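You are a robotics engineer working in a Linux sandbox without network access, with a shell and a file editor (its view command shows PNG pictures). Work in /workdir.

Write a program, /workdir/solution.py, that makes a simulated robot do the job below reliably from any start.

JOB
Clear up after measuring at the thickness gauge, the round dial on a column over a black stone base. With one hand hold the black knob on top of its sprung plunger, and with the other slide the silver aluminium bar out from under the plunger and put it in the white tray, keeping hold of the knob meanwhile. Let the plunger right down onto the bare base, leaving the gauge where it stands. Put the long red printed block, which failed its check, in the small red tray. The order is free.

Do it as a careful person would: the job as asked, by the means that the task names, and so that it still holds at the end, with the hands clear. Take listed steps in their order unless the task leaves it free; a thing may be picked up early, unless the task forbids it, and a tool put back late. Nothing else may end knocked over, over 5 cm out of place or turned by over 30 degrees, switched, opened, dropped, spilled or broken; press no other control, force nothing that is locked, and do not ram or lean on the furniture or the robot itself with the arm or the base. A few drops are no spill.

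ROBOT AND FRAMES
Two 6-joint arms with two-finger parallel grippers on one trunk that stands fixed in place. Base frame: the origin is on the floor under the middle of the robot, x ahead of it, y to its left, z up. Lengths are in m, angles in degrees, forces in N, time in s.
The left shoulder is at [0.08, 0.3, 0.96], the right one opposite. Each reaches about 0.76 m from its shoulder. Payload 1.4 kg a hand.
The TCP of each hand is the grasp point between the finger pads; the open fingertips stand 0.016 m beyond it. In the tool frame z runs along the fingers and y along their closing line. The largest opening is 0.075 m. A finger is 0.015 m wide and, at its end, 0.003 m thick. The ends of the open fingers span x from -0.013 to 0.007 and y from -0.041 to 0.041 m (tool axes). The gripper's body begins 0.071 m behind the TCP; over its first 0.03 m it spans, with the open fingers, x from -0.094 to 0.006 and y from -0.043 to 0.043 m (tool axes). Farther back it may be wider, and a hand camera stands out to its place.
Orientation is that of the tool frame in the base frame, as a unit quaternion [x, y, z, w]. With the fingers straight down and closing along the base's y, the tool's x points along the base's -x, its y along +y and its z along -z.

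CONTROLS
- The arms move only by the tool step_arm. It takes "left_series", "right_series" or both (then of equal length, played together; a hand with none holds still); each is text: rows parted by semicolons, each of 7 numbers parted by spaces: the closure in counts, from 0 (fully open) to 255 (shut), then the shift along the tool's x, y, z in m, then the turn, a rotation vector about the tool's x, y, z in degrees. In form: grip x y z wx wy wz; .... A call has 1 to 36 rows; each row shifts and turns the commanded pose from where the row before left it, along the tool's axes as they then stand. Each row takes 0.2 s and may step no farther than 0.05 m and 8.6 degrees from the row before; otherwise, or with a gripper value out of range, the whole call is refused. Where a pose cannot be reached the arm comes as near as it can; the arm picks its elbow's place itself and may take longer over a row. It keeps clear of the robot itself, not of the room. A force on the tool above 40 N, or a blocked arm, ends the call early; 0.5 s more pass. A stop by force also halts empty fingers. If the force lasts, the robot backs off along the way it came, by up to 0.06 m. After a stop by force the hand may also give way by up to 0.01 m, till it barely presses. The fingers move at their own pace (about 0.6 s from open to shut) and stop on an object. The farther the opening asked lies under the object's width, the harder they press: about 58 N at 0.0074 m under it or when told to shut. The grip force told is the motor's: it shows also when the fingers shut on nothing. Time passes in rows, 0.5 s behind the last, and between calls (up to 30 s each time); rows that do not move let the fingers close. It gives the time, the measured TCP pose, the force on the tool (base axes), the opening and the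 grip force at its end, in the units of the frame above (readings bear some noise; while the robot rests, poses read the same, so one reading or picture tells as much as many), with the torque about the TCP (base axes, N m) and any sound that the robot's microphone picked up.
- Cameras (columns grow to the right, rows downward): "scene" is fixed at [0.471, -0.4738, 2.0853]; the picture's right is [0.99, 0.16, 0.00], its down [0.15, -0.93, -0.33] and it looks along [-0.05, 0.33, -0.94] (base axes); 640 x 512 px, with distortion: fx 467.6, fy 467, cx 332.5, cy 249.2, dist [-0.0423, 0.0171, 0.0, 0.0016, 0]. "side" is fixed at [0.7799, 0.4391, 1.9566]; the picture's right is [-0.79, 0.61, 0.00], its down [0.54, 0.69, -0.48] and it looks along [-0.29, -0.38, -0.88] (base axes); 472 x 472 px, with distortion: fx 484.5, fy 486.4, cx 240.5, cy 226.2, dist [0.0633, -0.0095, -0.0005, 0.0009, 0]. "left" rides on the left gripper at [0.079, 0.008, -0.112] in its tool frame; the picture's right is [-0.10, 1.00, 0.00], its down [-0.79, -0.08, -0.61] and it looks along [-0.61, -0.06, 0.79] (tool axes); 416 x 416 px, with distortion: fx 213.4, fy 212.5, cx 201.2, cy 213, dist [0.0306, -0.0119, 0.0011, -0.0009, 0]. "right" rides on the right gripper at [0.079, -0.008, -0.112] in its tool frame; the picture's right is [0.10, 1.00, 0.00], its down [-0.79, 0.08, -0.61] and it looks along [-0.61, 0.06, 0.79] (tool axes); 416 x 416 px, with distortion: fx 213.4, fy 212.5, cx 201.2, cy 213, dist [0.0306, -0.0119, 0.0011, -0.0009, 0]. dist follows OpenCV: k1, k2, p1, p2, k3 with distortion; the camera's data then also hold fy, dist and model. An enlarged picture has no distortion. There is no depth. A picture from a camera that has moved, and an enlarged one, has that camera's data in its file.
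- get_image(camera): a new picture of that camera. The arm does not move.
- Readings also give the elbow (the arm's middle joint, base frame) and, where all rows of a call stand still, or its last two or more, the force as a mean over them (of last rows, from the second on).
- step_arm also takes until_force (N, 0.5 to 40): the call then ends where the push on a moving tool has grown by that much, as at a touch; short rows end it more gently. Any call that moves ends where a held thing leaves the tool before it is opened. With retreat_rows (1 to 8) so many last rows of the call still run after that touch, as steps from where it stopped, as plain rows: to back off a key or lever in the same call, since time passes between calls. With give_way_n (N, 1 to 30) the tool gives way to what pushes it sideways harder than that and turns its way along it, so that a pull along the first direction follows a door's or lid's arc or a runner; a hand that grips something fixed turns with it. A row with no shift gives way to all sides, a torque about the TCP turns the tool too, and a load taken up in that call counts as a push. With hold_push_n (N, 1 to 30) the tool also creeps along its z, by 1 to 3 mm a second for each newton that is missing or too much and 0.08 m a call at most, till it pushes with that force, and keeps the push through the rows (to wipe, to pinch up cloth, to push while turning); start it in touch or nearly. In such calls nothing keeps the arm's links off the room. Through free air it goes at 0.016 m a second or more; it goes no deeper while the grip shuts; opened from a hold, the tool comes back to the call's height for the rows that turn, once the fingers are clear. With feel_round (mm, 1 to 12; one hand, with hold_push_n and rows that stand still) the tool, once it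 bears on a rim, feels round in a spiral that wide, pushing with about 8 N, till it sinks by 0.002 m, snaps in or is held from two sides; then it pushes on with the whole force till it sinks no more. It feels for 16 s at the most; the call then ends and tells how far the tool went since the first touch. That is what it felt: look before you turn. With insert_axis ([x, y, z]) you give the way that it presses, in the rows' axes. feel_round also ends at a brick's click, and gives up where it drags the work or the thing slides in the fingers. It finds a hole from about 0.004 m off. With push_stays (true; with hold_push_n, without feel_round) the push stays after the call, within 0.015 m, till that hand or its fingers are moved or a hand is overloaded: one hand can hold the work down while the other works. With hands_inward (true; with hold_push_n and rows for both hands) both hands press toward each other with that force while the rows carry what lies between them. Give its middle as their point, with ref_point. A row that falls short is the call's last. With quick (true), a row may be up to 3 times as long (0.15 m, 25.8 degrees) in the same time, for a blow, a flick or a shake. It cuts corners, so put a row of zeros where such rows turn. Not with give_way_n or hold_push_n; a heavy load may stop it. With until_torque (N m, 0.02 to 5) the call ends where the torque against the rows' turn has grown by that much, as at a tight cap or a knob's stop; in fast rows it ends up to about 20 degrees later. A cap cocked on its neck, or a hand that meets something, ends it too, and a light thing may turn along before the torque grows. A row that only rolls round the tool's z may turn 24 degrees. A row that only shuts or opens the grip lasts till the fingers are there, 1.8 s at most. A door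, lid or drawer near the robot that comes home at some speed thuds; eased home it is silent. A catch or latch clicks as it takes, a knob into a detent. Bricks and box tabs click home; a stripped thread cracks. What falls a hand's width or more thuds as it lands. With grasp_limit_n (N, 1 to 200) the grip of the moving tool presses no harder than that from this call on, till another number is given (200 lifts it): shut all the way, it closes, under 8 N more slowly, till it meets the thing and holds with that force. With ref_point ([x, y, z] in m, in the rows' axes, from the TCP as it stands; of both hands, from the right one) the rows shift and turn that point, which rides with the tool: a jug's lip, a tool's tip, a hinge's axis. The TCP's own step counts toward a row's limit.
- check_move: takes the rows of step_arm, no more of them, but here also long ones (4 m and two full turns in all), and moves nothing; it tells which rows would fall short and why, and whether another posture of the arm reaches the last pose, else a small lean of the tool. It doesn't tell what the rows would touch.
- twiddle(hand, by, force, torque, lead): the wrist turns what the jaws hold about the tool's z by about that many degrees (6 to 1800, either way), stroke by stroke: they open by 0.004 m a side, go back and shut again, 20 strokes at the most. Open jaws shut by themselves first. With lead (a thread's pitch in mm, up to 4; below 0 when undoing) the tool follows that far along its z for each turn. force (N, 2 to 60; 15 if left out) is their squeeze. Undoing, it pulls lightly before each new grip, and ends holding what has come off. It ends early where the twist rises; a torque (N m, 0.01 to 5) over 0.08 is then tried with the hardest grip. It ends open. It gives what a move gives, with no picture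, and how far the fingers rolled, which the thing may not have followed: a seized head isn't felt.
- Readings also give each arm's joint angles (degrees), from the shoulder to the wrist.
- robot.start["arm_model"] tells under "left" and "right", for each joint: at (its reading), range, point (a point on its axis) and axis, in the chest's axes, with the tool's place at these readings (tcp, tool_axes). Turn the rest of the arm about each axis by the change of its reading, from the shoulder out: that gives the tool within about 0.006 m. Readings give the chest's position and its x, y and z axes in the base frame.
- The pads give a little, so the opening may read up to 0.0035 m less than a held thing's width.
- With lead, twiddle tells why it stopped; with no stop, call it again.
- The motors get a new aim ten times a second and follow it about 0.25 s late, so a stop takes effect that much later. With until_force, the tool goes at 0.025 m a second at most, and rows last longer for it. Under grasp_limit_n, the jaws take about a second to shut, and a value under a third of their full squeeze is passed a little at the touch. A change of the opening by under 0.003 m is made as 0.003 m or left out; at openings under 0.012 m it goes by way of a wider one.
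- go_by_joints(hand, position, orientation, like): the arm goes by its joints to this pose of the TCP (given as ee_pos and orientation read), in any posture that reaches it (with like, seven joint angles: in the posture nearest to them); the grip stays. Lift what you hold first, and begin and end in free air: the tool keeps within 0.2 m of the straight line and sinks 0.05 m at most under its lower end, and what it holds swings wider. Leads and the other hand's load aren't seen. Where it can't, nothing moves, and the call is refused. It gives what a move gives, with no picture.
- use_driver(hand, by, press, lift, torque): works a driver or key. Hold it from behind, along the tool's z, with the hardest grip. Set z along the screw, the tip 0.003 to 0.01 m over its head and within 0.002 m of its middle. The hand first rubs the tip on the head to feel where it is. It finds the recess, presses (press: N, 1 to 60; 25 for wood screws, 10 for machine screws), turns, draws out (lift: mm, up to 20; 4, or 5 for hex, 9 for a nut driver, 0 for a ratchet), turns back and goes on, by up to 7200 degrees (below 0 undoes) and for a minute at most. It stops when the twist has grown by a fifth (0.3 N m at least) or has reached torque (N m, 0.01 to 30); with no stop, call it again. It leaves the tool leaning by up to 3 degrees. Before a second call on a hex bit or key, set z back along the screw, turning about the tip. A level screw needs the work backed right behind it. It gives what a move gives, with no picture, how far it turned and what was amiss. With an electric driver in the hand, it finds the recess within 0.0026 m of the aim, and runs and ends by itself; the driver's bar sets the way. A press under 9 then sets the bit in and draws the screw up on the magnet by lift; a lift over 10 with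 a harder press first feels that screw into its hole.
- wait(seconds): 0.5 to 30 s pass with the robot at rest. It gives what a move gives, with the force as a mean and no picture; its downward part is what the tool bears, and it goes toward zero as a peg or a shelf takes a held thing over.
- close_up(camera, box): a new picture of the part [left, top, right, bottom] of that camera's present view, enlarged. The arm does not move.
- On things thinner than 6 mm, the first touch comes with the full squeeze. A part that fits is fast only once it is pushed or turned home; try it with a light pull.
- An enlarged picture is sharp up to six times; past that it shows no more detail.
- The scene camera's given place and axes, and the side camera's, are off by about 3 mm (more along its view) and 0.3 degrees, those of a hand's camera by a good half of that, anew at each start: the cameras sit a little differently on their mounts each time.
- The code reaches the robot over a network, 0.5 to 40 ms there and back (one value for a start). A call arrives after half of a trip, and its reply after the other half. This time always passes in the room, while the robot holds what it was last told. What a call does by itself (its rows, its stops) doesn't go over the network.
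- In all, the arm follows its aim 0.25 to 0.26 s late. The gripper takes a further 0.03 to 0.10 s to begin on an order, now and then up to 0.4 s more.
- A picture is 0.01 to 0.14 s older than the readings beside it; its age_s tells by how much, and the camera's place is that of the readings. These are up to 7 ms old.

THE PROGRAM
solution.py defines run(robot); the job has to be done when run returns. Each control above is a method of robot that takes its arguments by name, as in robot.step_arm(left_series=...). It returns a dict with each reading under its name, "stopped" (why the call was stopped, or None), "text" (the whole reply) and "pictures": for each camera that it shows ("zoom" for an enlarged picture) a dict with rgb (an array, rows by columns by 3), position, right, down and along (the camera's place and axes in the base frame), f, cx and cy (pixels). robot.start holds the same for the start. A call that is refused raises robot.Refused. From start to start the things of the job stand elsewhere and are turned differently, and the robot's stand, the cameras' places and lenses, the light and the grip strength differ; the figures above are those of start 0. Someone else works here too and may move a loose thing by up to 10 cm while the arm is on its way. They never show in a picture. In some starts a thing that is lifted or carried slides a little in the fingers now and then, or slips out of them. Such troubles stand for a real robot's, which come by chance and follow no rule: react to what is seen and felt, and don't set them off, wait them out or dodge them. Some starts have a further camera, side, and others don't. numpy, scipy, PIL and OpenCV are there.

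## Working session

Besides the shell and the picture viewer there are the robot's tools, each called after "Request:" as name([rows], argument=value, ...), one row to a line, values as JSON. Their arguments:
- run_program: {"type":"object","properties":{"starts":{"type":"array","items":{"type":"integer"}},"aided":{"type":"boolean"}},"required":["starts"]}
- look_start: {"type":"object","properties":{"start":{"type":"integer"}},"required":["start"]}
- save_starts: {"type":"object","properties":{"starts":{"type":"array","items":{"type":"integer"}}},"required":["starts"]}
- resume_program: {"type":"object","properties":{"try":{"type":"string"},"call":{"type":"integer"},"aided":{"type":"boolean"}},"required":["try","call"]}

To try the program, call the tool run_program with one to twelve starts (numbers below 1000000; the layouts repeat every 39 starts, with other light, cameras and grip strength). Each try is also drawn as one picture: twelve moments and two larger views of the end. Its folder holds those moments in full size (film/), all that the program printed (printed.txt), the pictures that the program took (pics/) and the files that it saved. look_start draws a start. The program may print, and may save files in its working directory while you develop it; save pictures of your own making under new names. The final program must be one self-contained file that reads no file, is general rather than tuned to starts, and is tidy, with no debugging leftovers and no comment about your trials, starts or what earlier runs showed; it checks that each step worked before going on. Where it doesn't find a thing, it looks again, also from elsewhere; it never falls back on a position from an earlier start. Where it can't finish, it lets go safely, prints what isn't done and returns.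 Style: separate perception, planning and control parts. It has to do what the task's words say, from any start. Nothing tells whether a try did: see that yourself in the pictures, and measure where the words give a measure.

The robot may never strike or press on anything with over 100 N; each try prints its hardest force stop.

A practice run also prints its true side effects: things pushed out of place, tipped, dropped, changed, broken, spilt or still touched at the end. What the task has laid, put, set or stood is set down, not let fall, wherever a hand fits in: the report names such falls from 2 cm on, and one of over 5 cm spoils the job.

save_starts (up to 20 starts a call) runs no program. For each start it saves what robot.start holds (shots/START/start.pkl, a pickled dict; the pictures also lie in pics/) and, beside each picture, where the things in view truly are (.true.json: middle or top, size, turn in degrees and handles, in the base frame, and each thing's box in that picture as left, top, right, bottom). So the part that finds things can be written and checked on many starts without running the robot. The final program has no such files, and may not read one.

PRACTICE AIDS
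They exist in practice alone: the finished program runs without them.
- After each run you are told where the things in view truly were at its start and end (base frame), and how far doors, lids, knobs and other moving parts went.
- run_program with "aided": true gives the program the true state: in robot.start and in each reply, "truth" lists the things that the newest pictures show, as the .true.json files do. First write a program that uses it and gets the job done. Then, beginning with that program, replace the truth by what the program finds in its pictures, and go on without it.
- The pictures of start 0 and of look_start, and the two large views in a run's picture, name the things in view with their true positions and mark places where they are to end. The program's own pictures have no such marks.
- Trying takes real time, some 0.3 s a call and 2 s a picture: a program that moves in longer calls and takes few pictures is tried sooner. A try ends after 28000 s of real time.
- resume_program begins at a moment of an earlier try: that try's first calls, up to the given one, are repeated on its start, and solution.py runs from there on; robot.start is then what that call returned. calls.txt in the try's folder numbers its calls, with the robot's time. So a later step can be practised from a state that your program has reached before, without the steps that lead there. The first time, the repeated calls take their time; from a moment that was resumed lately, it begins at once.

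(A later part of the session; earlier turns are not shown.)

View /tmp/a925.png

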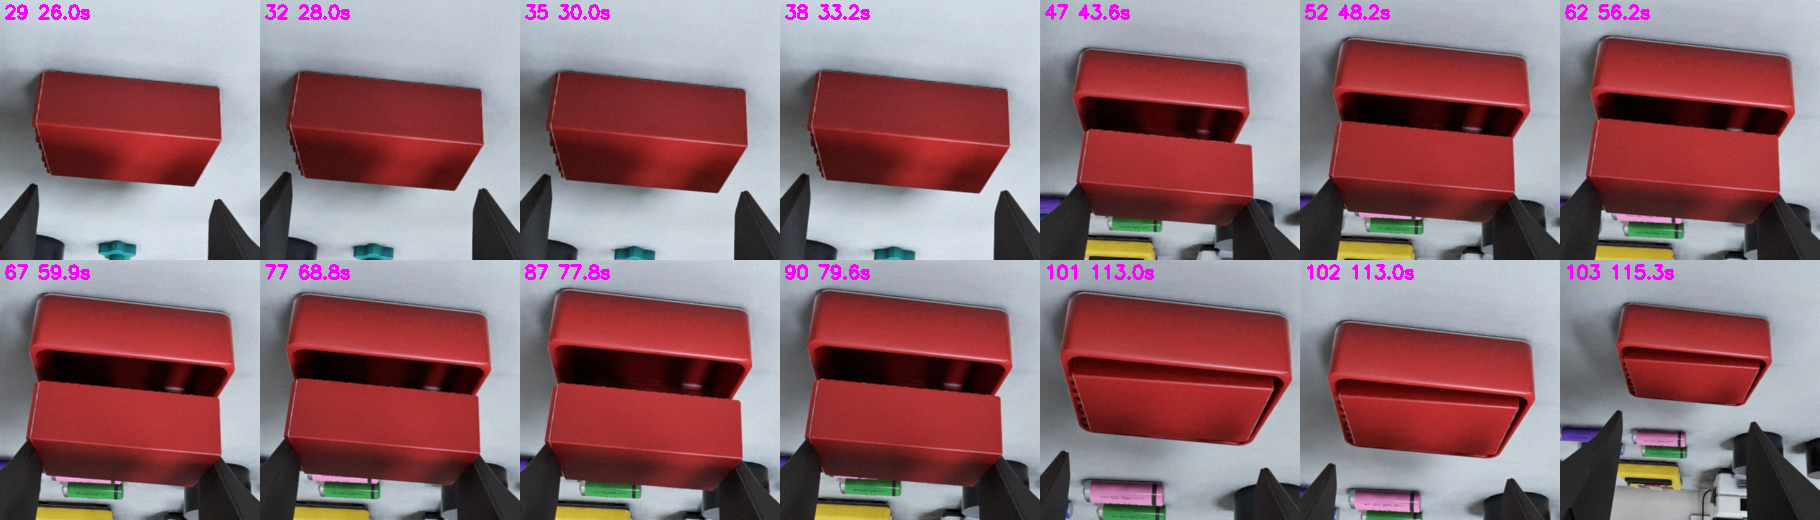

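View /tmp/a919.png

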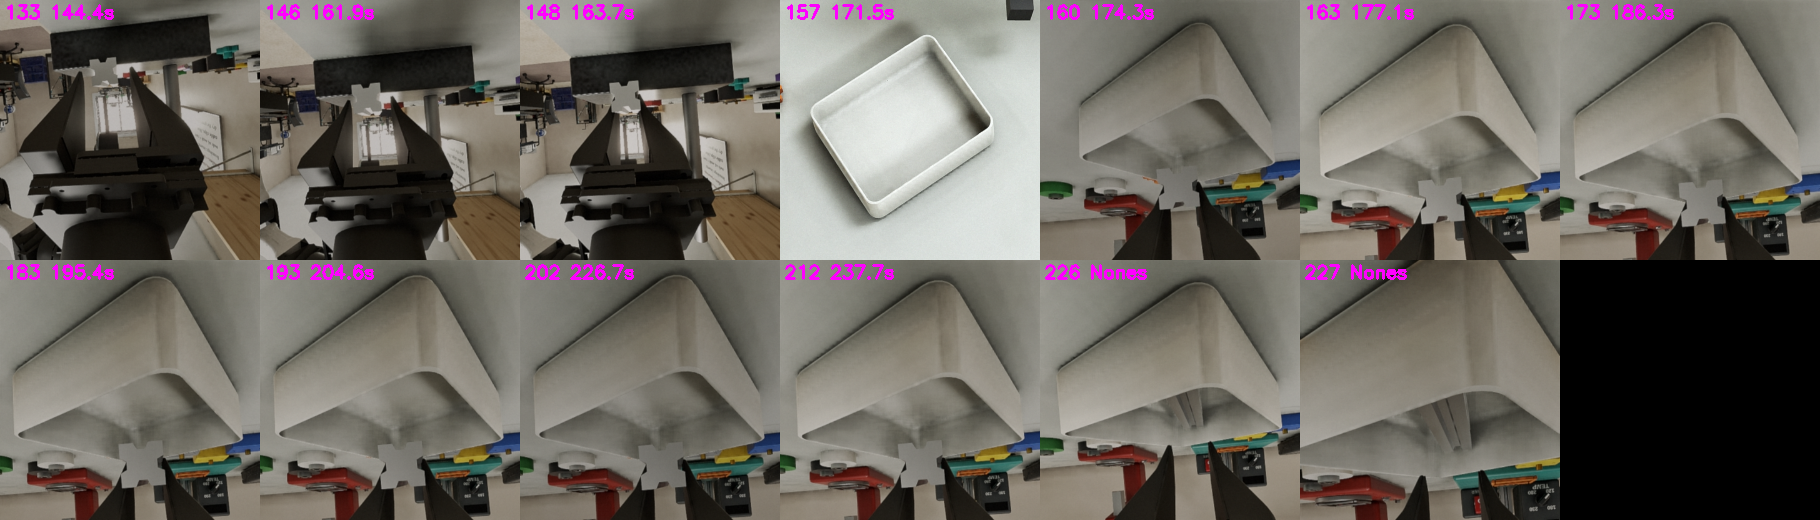

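Request:
run_program(starts=[926,927,928,929,930,931,932,933])

```text
start 926: the program ran to its end; ended at 188 s after 151 calls; force stops 0; side effects: none; picture: runs/079_start926/film.png
truly, at the start (base frame, m): thickness gauge lifting knob middle [0.497, 0.08, 1.087], slid to 0.0195 (shut 0.0, open 0.04); profile offcut middle [0.502, 0.09, 0.91], turned -90.0 degrees; flake tray middle [0.659, 0.249, 0.88], turned -61.0 degrees; rough printed block middle [0.57, -0.141, 0.872], turned -102.0 degrees; red parts tray middle [0.607, -0.349, 0.873], turned 172.0 degrees; thickness gauge middle [0.53, 0.08, 0.975], turned -90.0 degrees; thickness gauge zero button middle [0.48, 0.08, 1.003], slid to -0.0 (shut 0.0, open 0.003); assembly bench prints drawer middle [0.646, -0.37, 0.745], slid to 0.0 (shut 0.0, open 0.33); assembly bench fittings drawer middle [0.646, 0.18, 0.745], slid to 0.0 (shut 0.0, open 0.33); thickness gauge power switch middle [0.56, 0.08, 1.037], turned to -12.0 degrees (shut -12.0, open 12.0); printed gear middle [0.76, 0.37, 0.869], turned -90.0 degrees; battery cell middle [0.765, -0.36, 0.869], turned -90.0 degrees; ribbon roll middle [0.78, -0.24, 0.881], turned -90.0 degrees; printed bracket middle [0.75, 0.12, 0.877], turned -90.0 degrees; first printed roller bearing middle [0.79, 0.28, 0.879], slid to 0.0 (shut 0.0, open 0.006); printed roller middle [0.79, 0.28, 0.868], turned -90.0 degrees
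truly, at the end (base frame, m): thickness gauge lifting knob middle [0.497, 0.08, 1.067], slid to -0.0 (shut 0.0, open 0.04); profile offcut middle [0.662, 0.251, 0.874], turned -3.0 degrees; flake tray middle [0.659, 0.249, 0.88], turned -61.0 degrees; rough printed block middle [0.611, -0.35, 0.876], turned -98.0 degrees; red parts tray middle [0.611, -0.35, 0.873], turned 174.0 degrees; thickness gauge zero button middle [0.48, 0.08, 1.003], slid to -0.0 (shut 0.0, open 0.003); thickness gauge middle [0.53, 0.08, 0.975], turned -90.0 degrees; thickness gauge power switch middle [0.56, 0.08, 1.037], turned to -12.0 degrees (shut -12.0, open 12.0); assembly bench prints drawer middle [0.646, -0.37, 0.745], slid to 0.0 (shut 0.0, open 0.33)
truly, parts that move: thickness gauge lifting knob slides from 0 (shut) to 40 (open) mm: 19.5 at the start, 0 to 32.7 on the way, -0 at the end; thickness gauge zero button slides from 0 (shut) to 3 (open) mm: -0 at the start, -0 to -0 on the way, -0 at the end; assembly bench prints drawer slides from 0 (shut) to 330 (open) mm: 0 at the start, 0 to 0 on the way, 0 at the end; assembly bench fittings drawer slides from 0 (shut) to 330 (open) mm: 0 at the start, 0 to 0 on the way, 0 at the end; thickness gauge power switch turns from -12 (shut) to 12 (open) degrees: -12 at the start, -12 to -12 on the way, -12 at the end; first printed roller bearing slides from 0 (shut) to 6 (open) mm: 0 at the start, 0 to 0 on the way, 0 at the end; tag printer power switch turns from -12 (shut) to 12 (open) degrees: -12 at the start, -12 to -12 on the way, -12 at the end; second printed roller bearing slides from 0 (shut) to 6 (open) mm: 0 at the start, 0 to 0 on the way, 0 at the end

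start 927: the program ran to its end; ended at 348 s after 224 calls; force stops 0; side effects: none; picture: runs/079_start927/film.png
truly, at the start (base frame, m): thickness gauge lifting knob middle [0.585, -0.26, 1.087], slid to 0.0195 (shut 0.0, open 0.04); profile offcut middle [0.596, -0.257, 0.91], turned -135.0 degrees; flake tray middle [0.779, -0.093, 0.88], turned 83.0 degrees; rough printed block middle [0.528, -0.522, 0.872], turned 133.0 degrees; red parts tray middle [0.31, -0.625, 0.873], turned 171.0 degrees; thickness gauge middle [0.608, -0.283, 0.975], turned -135.0 degrees; thickness gauge zero button middle [0.573, -0.248, 1.003], slid to -0.0 (shut 0.0, open 0.003); thickness gauge power switch middle [0.629, -0.304, 1.037], turned to -12.0 degrees (shut -12.0, open 12.0); printed knob middle [0.658, -0.544, 0.871], turned -135.0 degrees; assembly bench fittings drawer middle [0.761, -0.294, 0.745], slid to 0.0 (shut 0.0, open 0.33); ribbon roll middle [0.622, -0.622, 0.881], turned -135.0 degrees; assembly bench prints drawer middle [0.372, -0.683, 0.745], slid to 0.0 (shut 0.0, open 0.33); printed bracket middle [0.792, -0.41, 0.877], turned -135.0 degrees; layer-shifted test cube middle [0.749, -0.525, 0.87], turned -126.0 degrees; ribbon roll middle [0.559, -0.686, 0.881], turned -135.0 degrees; unfinished test cube middle [0.728, -0.573, 0.867], turned -117.0 degrees
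truly, at the end (base frame, m): thickness gauge lifting knob middle [0.585, -0.259, 1.067], slid to -0.0 (shut 0.0, open 0.04); profile offcut middle [0.786, -0.091, 0.874], turned -158.0 degrees; flake tray middle [0.787, -0.096, 0.88], turned 82.0 degrees; rough printed block middle [0.311, -0.627, 0.876], turned 79.0 degrees; red parts tray middle [0.313, -0.625, 0.873], turned 170.0 degrees; thickness gauge zero button middle [0.573, -0.248, 1.003], slid to -0.0 (shut 0.0, open 0.003); thickness gauge power switch middle [0.629, -0.304, 1.037], turned to -12.0 degrees (shut -12.0, open 12.0); thickness gauge middle [0.608, -0.283, 0.975], turned -135.0 degrees; assembly bench prints drawer middle [0.372, -0.683, 0.745], slid to 0.0 (shut 0.0, open 0.33); ribbon roll middle [0.559, -0.686, 0.881], turned -135.0 degrees; battery cell middle [0.463, -0.76, 0.869], turned -135.0 degrees; ribbon roll middle [0.622, -0.622, 0.881], turned -135.0 degrees; printed knob middle [0.658, -0.544, 0.871], turned -135.0 degrees; battery cell middle [0.4, -0.824, 0.869], turned -135.0 degrees; battery cell middle [0.502, -0.799, 0.869], turned -135.0 degrees
truly, parts that move: thickness gauge lifting knob slides from 0 (shut) to 40 (open) mm: 19.5 at the start, -0 to 23.2 on the way, -0 at the end; thickness gauge zero button slides from 0 (shut) to 3 (open) mm: -0 at the start, -0 to -0 on the way, -0 at the end; thickness gauge power switch turns from -12 (shut) to 12 (open) degrees: -12 at the start, -12 to -12 on the way, -12 at the end; assembly bench fittings drawer slides from 0 (shut) to 330 (open) mm: 0 at the start, 0 to 0 on the way, 0 at the end; assembly bench prints drawer slides from 0 (shut) to 330 (open) mm: 0 at the start, 0 to 0 on the way, 0 at the end; second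 printed roller bearing slides from 0 (shut) to 6 (open) mm: 0 at the start, 0 to 0 on the way, 0 at the end; first printed roller bearing slides from 0 (shut) to 6 (open) mm: 0 at the start, 0 to 0 on the way, 0 at the end; second printed housing brass insert slides from 0 (shut) to 6 (open) mm: 0 at the start, 0 to 0 on the way, 0 at the end

start 928: the program ran to its end; ended at 199 s after 162 calls; force stops 0; side effects: none; picture: runs/079_start928/film.png
truly, at the start (base frame, m): thickness gauge lifting knob middle [0.497, 0.03, 1.087], slid to 0.0195 (shut 0.0, open 0.04); profile offcut middle [0.502, 0.04, 0.91], turned -90.0 degrees; flake tray middle [0.544, 0.303, 0.88], turned -75.0 degrees; rough printed block middle [0.483, -0.323, 0.872], turned -166.0 degrees; red parts tray middle [0.606, -0.314, 0.873], turned -168.0 degrees; thickness gauge middle [0.53, 0.03, 0.975], turned -90.0 degrees; assembly bench prints drawer middle [0.646, -0.42, 0.745], slid to 0.0 (shut 0.0, open 0.33); assembly bench fittings drawer middle [0.646, 0.13, 0.745], slid to 0.0 (shut 0.0, open 0.33); thickness gauge power switch middle [0.56, 0.03, 1.037], turned to -12.0 degrees (shut -12.0, open 12.0); printed gear middle [0.76, 0.32, 0.869], turned -90.0 degrees; ribbon roll middle [0.78, -0.29, 0.881], turned -90.0 degrees; battery cell middle [0.765, -0.41, 0.869], turned -90.0 degrees; printed housing middle [0.78, 0.41, 0.869], turned -90.0 degrees; ribbon roll middle [0.78, -0.2, 0.881], turned -90.0 degrees; printed knob middle [0.75, -0.12, 0.871], turned -90.0 degrees; first printed roller bearing middle [0.79, 0.23, 0.879], slid to 0.0 (shut 0.0, open 0.006)
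truly, at the end (base frame, m): thickness gauge lifting knob middle [0.497, 0.03, 1.067], slid to -0.0 (shut 0.0, open 0.04); profile offcut middle [0.547, 0.303, 0.874], turned -21.0 degrees; flake tray middle [0.544, 0.303, 0.88], turned -75.0 degrees; rough printed block middle [0.609, -0.312, 0.876], turned -77.0 degrees; red parts tray middle [0.608, -0.313, 0.873], turned -169.0 degrees; thickness gauge zero button middle [0.481, 0.03, 1.003], slid to -0.0 (shut 0.0, open 0.003); assembly bench prints drawer middle [0.646, -0.42, 0.745], slid to 0.0 (shut 0.0, open 0.33)
truly, parts that move: thickness gauge lifting knob slides from 0 (shut) to 40 (open) mm: 19.5 at the start, -0 to 32.9 on the way, -0 at the end; assembly bench prints drawer slides from 0 (shut) to 330 (open) mm: 0 at the start, 0 to 0 on the way, 0 at the end; assembly bench fittings drawer slides from 0 (shut) to 330 (open) mm: 0 at the start, 0 to 0 on the way, 0 at the end; thickness gauge power switch turns from -12 (shut) to 12 (open) degrees: -12 at the start, -12 to -12 on the way, -12 at the end; first printed roller bearing slides from 0 (shut) to 6 (open) mm: 0 at the start, 0 to 0 on the way, 0 at the end; thickness gauge zero button slides from 0 (shut) to 3 (open) mm: -0 at the start, -0 to -0 on the way, -0 at the end; second printed roller bearing slides from 0 (shut) to 6 (open) mm: 0 at the start, 0 to 0 on the way, 0 at the end; third printed roller bearing slides from 0 (shut) to 6 (open) mm: 0 at the start, 0 to 0 on the way, 0 at the end

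start 929: the program ran to its end; ended at 430 s after 295 calls; force stops 0; side effects: flake tray was pushed out of place; picture: runs/079_start929/film.png
truly, at the start (base frame, m): thickness gauge lifting knob middle [0.547, -0.32, 1.087], slid to 0.0195 (shut 0.0, open 0.04); profile offcut middle [0.552, -0.31, 0.91], turned -90.0 degrees; flake tray middle [0.611, -0.04, 0.88], turned 111.0 degrees; rough printed block middle [0.554, -0.512, 0.872], turned 37.0 degrees; red parts tray middle [0.647, -0.713, 0.873], turned 24.0 degrees; thickness gauge zero button middle [0.53, -0.32, 1.003], slid to -0.0 (shut 0.0, open 0.003); thickness gauge middle [0.58, -0.32, 0.975], turned -90.0 degrees; assembly bench swatches drawer middle [0.696, 0.33, 0.745], slid to 0.0 (shut 0.0, open 0.33); thickness gauge power switch middle [0.61, -0.32, 1.037], turned to -12.0 degrees (shut -12.0, open 12.0); flexible printed bumper middle [0.8, 0.27, 0.87]; flexible printed bumper middle [0.8, 0.37, 0.87]; assembly bench fittings drawer middle [0.696, -0.22, 0.745], slid to 0.0 (shut 0.0, open 0.33)
truly, at the end (base frame, m): thickness gauge lifting knob middle [0.547, -0.32, 1.067], slid to -0.0 (shut 0.0, open 0.04); profile offcut middle [0.534, 0.097, 0.874], turned -4.0 degrees; flake tray middle [0.533, 0.098, 0.88], turned 121.0 degrees; rough printed block middle [0.619, -0.688, 0.876], turned 95.0 degrees; red parts tray middle [0.619, -0.687, 0.873], turned 5.0 degrees; thickness gauge zero button middle [0.53, -0.32, 1.003], slid to -0.0 (shut 0.0, open 0.003); thickness gauge middle [0.58, -0.32, 0.975], turned -90.0 degrees; thickness gauge power switch middle [0.61, -0.32, 1.037], turned to -12.0 degrees (shut -12.0, open 12.0)
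truly, parts that move: thickness gauge lifting knob slides from 0 (shut) to 40 (open) mm: 19.5 at the start, -0 to 36.2 on the way, -0 at the end; thickness gauge zero button slides from 0 (shut) to 3 (open) mm: -0 at the start, -0 to -0 on the way, -0 at the end; assembly bench swatches drawer slides from 0 (shut) to 330 (open) mm: 0 at the start, 0 to 0 on the way, 0 at the end; thickness gauge power switch turns from -12 (shut) to 12 (open) degrees: -12 at the start, -12 to -12 on the way, -12 at the end; assembly bench fittings drawer slides from 0 (shut) to 330 (open) mm: 0 at the start, 0 to 0 on the way, 0 at the end; assembly bench prints drawer slides from 0 (shut) to 330 (open) mm: 0 at the start, 0 to 0 on the way, 0 at the end; cell tester cradle spring contact slides from 0 (shut) to 5 (open) mm: -0 at the start, -0 to -0 on the way, -0 at the end; second printed roller bearing slides from 0 (shut) to 6 (open) mm: 0 at the start, 0 to 0 on the way, 0 at the end

start 930: the program ran to its end; ended at 243 s after 177 calls; force stops 0; side effects: none; picture: runs/079_start930/film.png
truly, at the start (base frame, m): thickness gauge lifting knob middle [0.497, 0.03, 1.087], slid to 0.0195 (shut 0.0, open 0.04); profile offcut middle [0.502, 0.04, 0.91], turned -90.0 degrees; flake tray middle [0.625, 0.262, 0.88], turned -119.0 degrees; rough printed block middle [0.525, -0.287, 0.872], turned -147.0 degrees; red parts tray middle [0.589, -0.424, 0.873], turned -66.0 degrees; thickness gauge middle [0.53, 0.03, 0.975], turned -90.0 degrees; thickness gauge zero button middle [0.48, 0.03, 1.003], slid to -0.0 (shut 0.0, open 0.003); assembly bench prints drawer middle [0.646, -0.42, 0.745], slid to 0.0 (shut 0.0, open 0.33); assembly bench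 fittings drawer middle [0.646, 0.13, 0.745], slid to 0.0 (shut 0.0, open 0.33); thickness gauge power switch middle [0.56, 0.03, 1.037], turned to -12.0 degrees (shut -12.0, open 12.0); printed gear middle [0.76, 0.32, 0.869], turned -90.0 degrees; ribbon roll middle [0.78, -0.29, 0.881], turned -90.0 degrees; battery cell middle [0.765, -0.41, 0.869], turned -90.0 degrees; ribbon roll middle [0.78, -0.2, 0.881], turned -90.0 degrees; printed knob middle [0.75, -0.12, 0.871], turned -90.0 degrees; printed housing middle [0.78, 0.41, 0.869], turned -90.0 degrees
truly, at the end (base frame, m): thickness gauge lifting knob middle [0.497, 0.03, 1.067], slid to -0.0 (shut 0.0, open 0.04); profile offcut middle [0.627, 0.265, 0.874], turned 4.0 degrees; flake tray middle [0.625, 0.262, 0.88], turned -119.0 degrees; rough printed block middle [0.588, -0.422, 0.876], turned -152.0 degrees; red parts tray middle [0.587, -0.421, 0.873], turned -63.0 degrees; assembly bench prints drawer middle [0.646, -0.42, 0.745], slid to 0.0 (shut 0.0, open 0.33)
truly, parts that move: thickness gauge lifting knob slides from 0 (shut) to 40 (open) mm: 19.5 at the start, -0 to 30.9 on the way, -0 at the end; thickness gauge zero button slides from 0 (shut) to 3 (open) mm: -0 at the start, -0 to -0 on the way, -0 at the end; assembly bench prints drawer slides from 0 (shut) to 330 (open) mm: 0 at the start, 0 to 0 on the way, 0 at the end; assembly bench fittings drawer slides from 0 (shut) to 330 (open) mm: 0 at the start, 0 to 0 on the way, 0 at the end; thickness gauge power switch turns from -12 (shut) to 12 (open) degrees: -12 at the start, -12 to -12 on the way, -12 at the end; tag printer power switch turns from -12 (shut) to 12 (open) degrees: -12 at the start, -12 to -12 on the way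, -12 at the end; second printed roller bearing slides from 0 (shut) to 6 (open) mm: 0 at the start, 0 to 0 on the way, 0 at the end; first printed roller bearing slides from 0 (shut) to 6 (open) mm: 0 at the start, 0 to 0 on the way, 0 at the end

start 931: the program ran to its end; ended at 272 s after 193 calls; force stops 0; side effects: none; picture: runs/079_start931/film.png
truly, at the start (base frame, m): thickness gauge lifting knob middle [0.497, -0.02, 1.087], slid to 0.0195 (shut 0.0, open 0.04); profile offcut middle [0.502, -0.01, 0.91], turned -90.0 degrees; flake tray middle [0.62, 0.276, 0.88], turned 12.0 degrees; rough printed block middle [0.612, -0.182, 0.872], turned 164.0 degrees; red parts tray middle [0.617, -0.382, 0.873], turned -120.0 degrees; thickness gauge middle [0.53, -0.02, 0.975], turned -90.0 degrees; thickness gauge zero button middle [0.48, -0.02, 1.003], slid to -0.0 (shut 0.0, open 0.003); assembly bench prints drawer middle [0.646, -0.47, 0.745], slid to 0.0 (shut 0.0, open 0.33); thickness gauge power switch middle [0.56, -0.02, 1.037], turned to -12.0 degrees (shut -12.0, open 12.0); assembly bench fittings drawer middle [0.646, 0.08, 0.745], slid to 0.0 (shut 0.0, open 0.33); printed gear middle [0.76, 0.27, 0.869], turned -90.0 degrees; printed knob middle [0.75, -0.17, 0.871], turned -90.0 degrees; ribbon roll middle [0.78, -0.34, 0.881], turned -90.0 degrees; ribbon roll middle [0.78, -0.25, 0.881], turned -90.0 degrees; printed housing middle [0.78, 0.36, 0.869], turned -90.0 degrees; battery cell middle [0.765, -0.46, 0.869], turned -90.0 degrees
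truly, at the end (base frame, m): thickness gauge lifting knob middle [0.497, -0.02, 1.067], slid to -0.0 (shut 0.0, open 0.04); profile offcut middle [0.62, 0.277, 0.874], turned -39.0 degrees; flake tray middle [0.62, 0.276, 0.88], turned 12.0 degrees; rough printed block middle [0.619, -0.382, 0.876], turned 147.0 degrees; red parts tray middle [0.617, -0.382, 0.873], turned -120.0 degrees; assembly bench prints drawer middle [0.646, -0.47, 0.745], slid to 0.0 (shut 0.0, open 0.33); thickness gauge zero button middle [0.48, -0.02, 1.003], slid to -0.0 (shut 0.0, open 0.003)
truly, parts that move: thickness gauge lifting knob slides from 0 (shut) to 40 (open) mm: 19.5 at the start, -0 to 30.1 on the way, -0 at the end; thickness gauge zero button slides from 0 (shut) to 3 (open) mm: -0 at the start, -0 to -0 on the way, -0 at the end; assembly bench prints drawer slides from 0 (shut) to 330 (open) mm: 0 at the start, 0 to 0 on the way, 0 at the end; thickness gauge power switch turns from -12 (shut) to 12 (open) degrees: -12 at the start, -12 to -12 on the way, -12 at the end; assembly bench fittings drawer slides from 0 (shut) to 330 (open) mm: 0 at the start, 0 to 0 on the way, 0 at the end; cell tester cradle spring contact slides from 0 (shut) to 5 (open) mm: -0 at the start, -0 to -0 on the way, -0 at the end; second printed roller bearing slides from 0 (shut) to 6 (open) mm: 0 at the start, 0 to 0 on the way, 0 at the end; first printed roller bearing slides from 0 (shut) to 6 (open) mm: 0 at the start, 0 to 0 on the way, 0 at the end

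start 932: the program ran to its end; ended at 231 s after 166 calls; force stops 0; side effects: none; picture: runs/079_start932/film.png
truly, at the start (base frame, m): thickness gauge lifting knob middle [0.547, 0.08, 1.087], slid to 0.0195 (shut 0.0, open 0.04); profile offcut middle [0.552, 0.09, 0.91], turned -90.0 degrees; flake tray middle [0.55, 0.235, 0.88], turned 7.0 degrees; rough printed block middle [0.545, -0.209, 0.872], turned -153.0 degrees; red parts tray middle [0.61, -0.419, 0.873], turned -89.0 degrees; thickness gauge zero button middle [0.53, 0.08, 1.003], slid to -0.0 (shut 0.0, open 0.003); thickness gauge middle [0.58, 0.08, 0.975], turned -90.0 degrees; assembly bench prints drawer middle [0.696, -0.37, 0.745], slid to 0.0 (shut 0.0, open 0.33); thickness gauge power switch middle [0.61, 0.08, 1.037], turned to -12.0 degrees (shut -12.0, open 12.0); assembly bench fittings drawer middle [0.696, 0.18, 0.745], slid to 0.0 (shut 0.0, open 0.33); printed gear middle [0.81, 0.37, 0.869], turned -90.0 degrees; battery cell middle [0.815, -0.36, 0.869], turned -90.0 degrees; ribbon roll middle [0.83, -0.24, 0.881], turned -90.0 degrees; printed bracket middle [0.8, 0.12, 0.877], turned -90.0 degrees; first printed roller bearing middle [0.84, 0.28, 0.879], slid to 0.0 (shut 0.0, open 0.006); printed roller middle [0.84, 0.28, 0.868], turned -90.0 degrees
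truly, at the end (base frame, m): thickness gauge lifting knob middle [0.547, 0.08, 1.067], slid to -0.0 (shut 0.0, open 0.04); profile offcut middle [0.551, 0.234, 0.874], turned -47.0 degrees; flake tray middle [0.55, 0.235, 0.88], turned 7.0 degrees; rough printed block middle [0.604, -0.419, 0.876], turned -179.0 degrees; red parts tray middle [0.609, -0.419, 0.873], turned -89.0 degrees; thickness gauge zero button middle [0.53, 0.08, 1.003], slid to -0.0 (shut 0.0, open 0.003)
truly, parts that move: thickness gauge lifting knob slides from 0 (shut) to 40 (open) mm: 19.5 at the start, -0 to 31.1 on the way, -0 at the end; thickness gauge zero button slides from 0 (shut) to 3 (open) mm: -0 at the start, -0 to -0 on the way, -0 at the end; assembly bench prints drawer slides from 0 (shut) to 330 (open) mm: 0 at the start, 0 to 0 on the way, 0 at the end; thickness gauge power switch turns from -12 (shut) to 12 (open) degrees: -12 at the start, -12 to -12 on the way, -12 at the end; assembly bench fittings drawer slides from 0 (shut) to 330 (open) mm: 0 at the start, 0 to 0 on the way, 0 at the end; first printed roller bearing slides from 0 (shut) to 6 (open) mm: 0 at the start, 0 to 0 on the way, 0 at the end; cell tester cradle spring contact slides from 0 (shut) to 5 (open) mm: -0 at the start, -0 to -0 on the way, -0 at the end; second printed roller bearing slides from 0 (shut) to 6 (open) mm: 0 at the start, 0 to 0 on the way, 0 at the end

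start 933: the program ran to its end; ended at 240 s after 202 calls; force stops 0; side effects: none; picture: runs/079_start933/film.png
truly, at the start (base frame, m): thickness gauge lifting knob middle [0.547, 0.08, 1.087], slid to 0.0195 (shut 0.0, open 0.04); profile offcut middle [0.552, 0.09, 0.91], turned -90.0 degrees; flake tray middle [0.677, 0.423, 0.88], turned 93.0 degrees; rough printed block middle [0.728, -0.179, 0.872], turned 60.0 degrees; red parts tray middle [0.659, -0.312, 0.873], turned -65.0 degrees; thickness gauge middle [0.58, 0.08, 0.975], turned -90.0 degrees; assembly bench prints drawer middle [0.696, -0.37, 0.745], slid to 0.0 (shut 0.0, open 0.33); thickness gauge power switch middle [0.61, 0.08, 1.037], turned to -12.0 degrees (shut -12.0, open 12.0); assembly bench fittings drawer middle [0.696, 0.18, 0.745], slid to 0.0 (shut 0.0, open 0.33); printed gear middle [0.81, 0.37, 0.869], turned -90.0 degrees; battery cell middle [0.815, -0.36, 0.869], turned -90.0 degrees; ribbon roll middle [0.83, -0.24, 0.881], turned -90.0 degrees; printed bracket middle [0.8, 0.12, 0.877], turned -90.0 degrees; battery cell middle [0.815, -0.45, 0.869], turned -90.0 degrees; first printed roller bearing middle [0.84, 0.28, 0.879], slid to 0.0 (shut 0.0, open 0.006); printed roller middle [0.84, 0.28, 0.868], turned -90.0 degrees
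truly, at the end (base frame, m): thickness gauge lifting knob middle [0.547, 0.08, 1.067], slid to -0.0 (shut 0.0, open 0.04); profile offcut middle [0.678, 0.425, 0.874], turned 35.0 degrees; flake tray middle [0.677, 0.423, 0.88], turned 93.0 degrees; rough printed block middle [0.663, -0.31, 0.876], turned 23.0 degrees; red parts tray middle [0.659, -0.312, 0.873], turned -66.0 degrees
truly, parts that move: thickness gauge lifting knob slides from 0 (shut) to 40 (open) mm: 19.5 at the start, -0 to 34.4 on the way, -0 at the end; assembly bench prints drawer slides from 0 (shut) to 330 (open) mm: 0 at the start, 0 to 0 on the way, 0 at the end; thickness gauge power switch turns from -12 (shut) to 12 (open) degrees: -12 at the start, -12 to -12 on the way, -12 at the end; assembly bench fittings drawer slides from 0 (shut) to 330 (open) mm: 0 at the start, 0 to 0 on the way, 0 at the end; first printed roller bearing slides from 0 (shut) to 6 (open) mm: 0 at the start, 0 to 0 on the way, 0 at the end; second printed roller bearing slides from 0 (shut) to 6 (open) mm: 0 at the start, 0 to 0 on the way, 0 at the end; thickness gauge zero button slides from 0 (shut) to 3 (open) mm: -0 at the start, -0 to -0 on the way, -0 at the end; third printed roller bearing slides from 0 (shut) to 6 (open) mm: 0 at the start, 0 to 0 on the way, 0 at the end
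```

View /workdir/runs/079_start929/film.png

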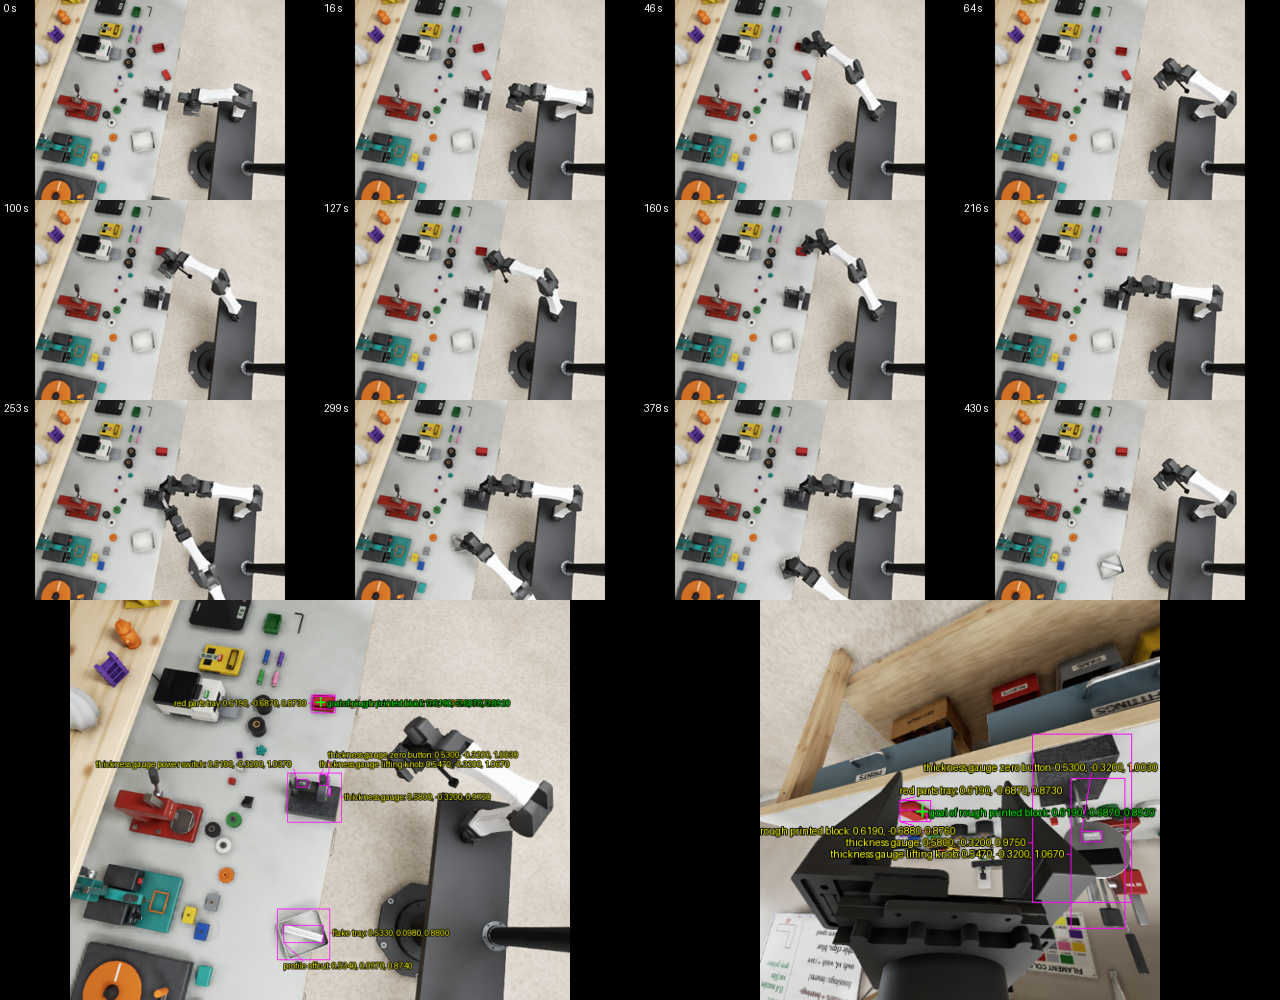

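```bash
cd /workdir/dev; cat ../runs/079_start929/printed.txt; sed -n '420,$p' src/60_job.py
```

```text
    def spheres_at_knob(self):
        return self.hand.arm.spheres(self.hand.arm.joints(self.choose_grip()), hand_spheres(KNOB_WIDTH))

    def hold_knob(self):
        hand, eyes, grip = self.hand, self.eyes, self.choose_grip()

        def knob(back=0.0):
            T, _ = knob_pose(hand.arm, eyes[PLUNGER], grip[:3, :3])
            if T is None:
                raise Setback("the knob is out of reach")
            return shifted(T, -back * T[:3, 2])

        hand.open()
        self.withdraw()
        self.view(eyes[GAUGE].middle + 0.02 * Z, heading_and_pitch(grip)[0], 42, *eyes.gauge_parts())
        self.travel(hand.arm.joints(knob(0.045)))
        self.look(GAUGE, PLUNGER)
        hand.glide(knob())
        self.look(GAUGE, PLUNGER)
        self.align(knob, (0.003, 0.001, 0.002), GAUGE, PLUNGER)
        if apply(inverse(hand.pose) @ eyes[PLUNGER].pose, KNOB_HEIGHT * Z)[2] > KNOB_REACH:
            raise Setback("the fingertips do not get round the knob")
        hand.shut(LIGHT_GRIP)
        if not hand.grips(KNOB_WIDTH):
            raise Setback("the knob is not between the fingers")
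        self.knob = shifted(hand.pose, (BENCH + STONE - eyes[PLUNGER].pose[2, 3]) * Z)

    def move_plunger(self, height):
        """Moves the plunger's foot toward a height over the base; gives the height that it got to."""
        hand, goal = self.hand, shifted(self.knob, height * Z)
        self.check_knob()
        hand.creep(goal, strictness(goal, 0.002, 0.0015, 0.002), 3)
        self.check_knob()
        reached = hand.pose[2, 3] - self.knob[2, 3]
        self.eyes.keep(plunger_on(self.eyes[GAUGE].pose, reached))
        return reached

    def check_knob(self):
        if not self.hand.grips(KNOB_WIDTH):
            raise Setback("the knob has slipped out of the fingers")

    def plunger_rest(self):
        """The height over the base of what lies under the plunger."""
        under = apply(self.eyes[GAUGE].pose, [(PLUNGER_X, 0, STONE + 0.01)])
        return BAR.size[2] if self.eyes.knows(BAR) and self.eyes[BAR].distance(under)[0] < 0.003 else 0.0

    def lower_plunger(self):
        """Lowers the plunger until it bears on what is under it, lets go, and gives the height
        that it is then seen at."""
        rest = self.plunger_rest()
        for beyond in (0.005, 0.01):
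            if self.move_plunger(rest - beyond) > rest - beyond + 0.0025:
                break
        self.leave_knob()
        self.look(GAUGE, PLUNGER, spread=0.003)
        return self.eyes[PLUNGER].pose[2, 3] - BENCH - STONE

    def leave_knob(self):
        self.hand.open()
        self.knob = None
        self.eyes.keep(plunger_on(self.eyes[GAUGE].pose, self.plunger_rest()))
        self.depart(-0.05 * self.hand.pose[:3, 2])

    # ---- the bar on the gauge

    def choose_end(self):
        grasp, _ = end_grasp(self.hand.arm, self.eyes[BAR], self.eyes[GAUGE], self.space(BAR))
        if grasp is None:
            raise Setback("the bar is out of reach")
        return grasp

    def reach_for_bar(self):
        """Brings the open fingers round the end of the bar; gives the grasp."""
        hand, eyes = self.hand, self.eyes
        T = eyes[BAR].pose @ self.choose_end().tool
        hand.open()
        self.view(T[:3, 3], *heading_and_pitch(T), GAUGE, BAR, PLUNGER)
        grasp = self.choose_end()
        hand.open(grasp.opening)
        self.travel(hand.arm.joints(shifted(backed(eyes[BAR].pose @ grasp.tool, 0.035), 0.008 * Z)))
        return self.close_in()

    def close_in(self):
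        hand, eyes = self.hand, self.eyes
        self.look(GAUGE, BAR, PLUNGER)
        grasp = self.choose_end()
        if grasp.opening > hand.opening + 0.003:
            hand.open(grasp.opening)
        self.align(lambda: eyes[BAR].pose @ grasp.tool, (0.002, 0.0015, 0.002), GAUGE, BAR, PLUNGER)
        return grasp

    def take_end(self, grasp):
        """Turns the bar into line with the open fingers, takes it and sees how it sits in them."""
        hand, eyes = self.hand, self.eyes
        T, bar = swept(hand.arm, eyes[BAR], hand.pose)
        if bar is not eyes[BAR]:
            eyes.keep(bar)
            hand.creep(T, strictness(T, 0.002, 0.003, 0.002), 2)
        self.take(BAR, grasp)
        eyes.look(hand, GAUGE, PLUNGER)

    def slide_bar_out(self, grasp):
        """Draws the bar as far as the base bears it, takes it anew nearer to its middle and draws
        it clear of the plunger."""
        hand, eyes = self.hand, self.eyes
        self.take_end(grasp)
        shift = last_rest(hand.held, eyes[GAUGE], np.cross(Z, hand.pose[:3, 1]))
        if shift is not None:
            hand.creep(shifted(hand.pose, shift + 0.002 * Z), strictness(hand.pose, 0.003, 0.002, 0.002), 2)
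            self.let_go(0.02)
            self.take_end(self.close_in())
        drawing, leaving = way_off(hand.arm, hand.pose, hand.held, eyes[PLUNGER], self.space())
        hand.creep(shifted(hand.pose, drawing), strictness(hand.pose, 0.003, 0.002, 0.002), 0)
        self.depart(leaving)

    # ---- after a setback

    def recover(self):
        """Opens fingers that have lost what they held, and gets clear of things."""
        hand = self.hand
        if self.knob is not None:
            if not hand.grips(KNOB_WIDTH):
                self.leave_knob()
            return
        if hand.closure == 255 and not (hand.load and hand.grips(self.width)):
            if hand.load:
                self.eyes.keep(self.fallen())
                self.eyes.doubt(hand.load)
            hand.open(hand.opening + 0.025)
        self.withdraw()

    def stand_down(self):
        """Gently gives up whatever the hand still holds."""
        if self.knob is not None:
            self.lower_plunger()
        elif self.hand.load:
            self.stop_over(None)


# ======================================================================================
# The job
# ======================================================================================

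class Job:
    def __init__(self, robot):
        self.rig = Rig(robot)
        self.eyes = Eyes(self.rig)
        self.workers = left, right = [Worker(hand, self.eyes) for hand in self.rig.hands.values()]
        left.mate, right.mate = right, left

    def persist(self, step, *arguments, tries=5):
        """Carries out a step, anew after whatever cuts it short. Gives the last reason if all tries
        fail, or if a thing stays lost."""
        reasons = []
        while len(reasons) < tries and sum(isinstance(reason, Lost) for reason in reasons) < 3:
            try:
                step(*arguments)
                return None
            except Exception as setback:
                reasons.append(setback)
            for worker in self.workers:
                with contextlib.suppress(Setback):
                    worker.recover()
        return reasons[-1]

    def nearest(self, *kinds):
        """The worker that has the shortest reach to all of these things."""
        places = [self.eyes[kind].middle for kind in kinds if self.eyes.knows(kind)]
        return min(self.workers, key=lambda worker: max(
            (np.linalg.norm(place - worker.hand.arm.root) for place in places), default=0))

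    def survey(self):
        """Draws the arms back and finds the gauge, and with it the bench; notes the other things."""
        for hand in self.rig.hands.values():
            hand.move([hand.joints, at_rest(hand.joints[0])], TRAVEL)
        self.workers[-1].locate(GAUGE)
        self.eyes.bench = self.eyes[GAUGE].pose @ pose(place=-GAUGE.size[0] / 2 * X)
        for kind in (RED_TRAY, BLOCK, WHITE_TRAY):
            self.eyes.find(kind)

    def mover(self, tray, goal):
        """The free worker for which it is easiest to move a tray to a pose, and the cost."""
        free = [worker for worker in self.workers if worker.knob is None]
        return cheapest([(0, worker) for worker in free],
                        lambda worker: wall_grasp(worker.hand.arm, self.eyes[tray], goal, worker.space(tray))[1])

    def bring(self, tray, goal):
        worker, _ = self.mover(tray, goal)
        if worker is None:
            raise Setback(f"the {tray.name} is out of reach")
        worker.move_tray(tray, inverse(self.eyes.home(tray)) @ goal)
        worker.park()

    def fetch(self, tray, arm, loads, space, hindrance=lambda tray: 0):
        """Has a tray brought to where an arm can lay one of the loads in it."""
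        for places in (near_places, far_places):
            options = serving(places, arm, self.eyes[tray], self.eyes.home(tray), loads, space)
            goal, _ = cheapest(options, lambda T: hindrance(tray.at(T)) + self.mover(tray, T)[1] / 4, 1.5)
            if goal is not None:
                return self.bring(tray, goal)
        raise Setback(f"the {tray.name} cannot be brought within reach")

    def stow(self, worker, kind, tray):
        """One go at getting a thing into its tray; if need be, one or the other is moved first."""
        try:
            worker.put(kind, tray)
        except OutOfReach:
            worker.stand_down()
            loads = sorted(grasps(worker.hand.arm, self.eyes[kind], worker.space(kind)), key=lambda way: way[0])
            if loads:
                self.fetch(tray, worker.hand.arm, loads[:24], worker.space(tray))
            else:
                worker.nudge(kind)
            worker.put(kind, tray)

    def astray(self, tray):
        """Whether a tray that a hand may have moved is seen from above to be out of place."""
        if tray.name not in self.eyes.handled:
            return False
        for worker in self.workers:
            worker.stand_down()
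            worker.park()
        self.eyes.doubt(tray)
        self.nearest(tray).locate(tray)
        return not in_place(self.eyes[tray].pose, self.eyes.home(tray))

    def put_back(self, tray):
        if not self.astray(tray):
            return
        worker, home = self.nearest(tray), self.eyes.home(tray)
        options = home_places(worker.hand.arm, self.eyes[tray], home, worker.space(tray))
        goal, _ = cheapest(options, lambda T: self.mover(tray, T)[1], 1.5)
        self.bring(tray, home if goal is None else goal)
        if self.astray(tray):
            raise Setback(f"the {tray.name} is not back in its place")

    def clear_block(self):
        """One go at getting the block into its tray, which cannot be moved back once that fills it."""
        self.persist(self.put_back, RED_TRAY, tries=2)
        busy = [worker for worker in self.workers if worker.hand.load]
        self.stow(busy[0] if busy else self.nearest(BLOCK, RED_TRAY), BLOCK, RED_TRAY)

    def ready_tray(self, holder, puller):
        """Sees to it that the bar, as it comes off the gauge, can be laid in the white tray, past
        the arm that holds the knob."""
        arm, eyes = puller.hand.arm, self.eyes
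        tray, rest = eyes[WHITE_TRAY], Space(eyes.others(BAR, WHITE_TRAY), eyes.bench, holder.spheres_at_knob())

        def drawing(tray):
            return extraction(arm, eyes[BAR], eyes[GAUGE], rest.including(tray))

        cost, grasp, load = drawing(tray)
        farther = tray.at(shifted(tray.pose, 0.012 * turn(Z, arm.heading_to(tray.middle))[:, 0]))
        if grasp and placement(arm, load, grasp.width, farther, rest.including(farther))[1] > HANDY:
            self.fetch(WHITE_TRAY, arm, [(0, grasp, load)], rest, lambda tray: drawing(tray)[0] - cost)

    def cast(self):
        """Who holds the knob, and who takes the bar."""
        def cost(pair):
            holder, puller = pair
            return (knob_grasp(holder.hand.arm, self.eyes[PLUNGER], holder.space(PLUNGER))[1]
                    + AWKWARD * (puller is not self.nearest(WHITE_TRAY))
                    + end_grasp(puller.hand.arm, self.eyes[BAR], self.eyes[GAUGE], puller.space(BAR))[1])

        pair, _ = cheapest([(0, pair) for pair in itertools.permutations(self.workers)], cost)
        if pair is None:
            raise Setback("the hands cannot reach both the knob and the bar")
        return pair

    def clear_gauge(self, holder, puller):
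        """One go at getting the bar into its tray while the knob is held."""
        eyes = self.eyes
        if holder.knob is None:
            if not puller.hand.load:
                puller.park()
            puller.locate(WHITE_TRAY)
            if holder.plunger_rest():
                holder.locate(GAUGE)
                self.ready_tray(holder, puller)
            holder.hold_knob()
        if not puller.hand.load:
            puller.trace(BAR)
        if BAR in eyes.gauge_parts():
            grasp = puller.reach_for_bar()
            if holder.move_plunger(BAR.size[2] + KNOB_LIFT) < BAR.size[2] + KNOB_LIFT / 3:
                raise Setback("the plunger does not come up")
            puller.slide_bar_out(grasp)
        self.stow(puller, BAR, WHITE_TRAY)

    def finish_gauge(self, holder):
        if holder.knob is None:
            holder.hold_knob()
        if holder.lower_plunger() > 0.005:
            raise Setback("the plunger is not down on the base")

    def report(self, what, setback):
        if setback:
            print(f"Not done: {what}, because {setback}.")
        return not setback

    def release_all(self):
        for worker in sorted(self.workers, key=lambda worker: worker.knob is not None):
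            self.report(f"freeing the {worker.hand.side} hand", self.persist(worker.stand_down))

    def work(self):
        if not self.report("anything", self.persist(self.survey, tries=2)):
            return
        self.report("putting the block in the red tray", self.persist(self.clear_block, tries=10))
        self.release_all()
        try:
            holder, puller = self.cast()
        except Setback as setback:
            self.report("clearing the gauge", setback)
            return
        if self.report("putting the bar in the white tray", self.persist(self.clear_gauge, holder, puller, tries=10)):
            self.persist(puller.park)
            self.report("lowering the plunger", self.persist(self.finish_gauge, holder, tries=2))

    def run(self):
        try:
            self.work()
        finally:
            self.release_all()
            self.report("putting the white tray back", self.persist(self.put_back, WHITE_TRAY, tries=6))
            for worker in self.workers:
                self.report(f"drawing back the {worker.hand.side} arm", self.persist(worker.park))


def run(robot):
    Job(robot).run()
```

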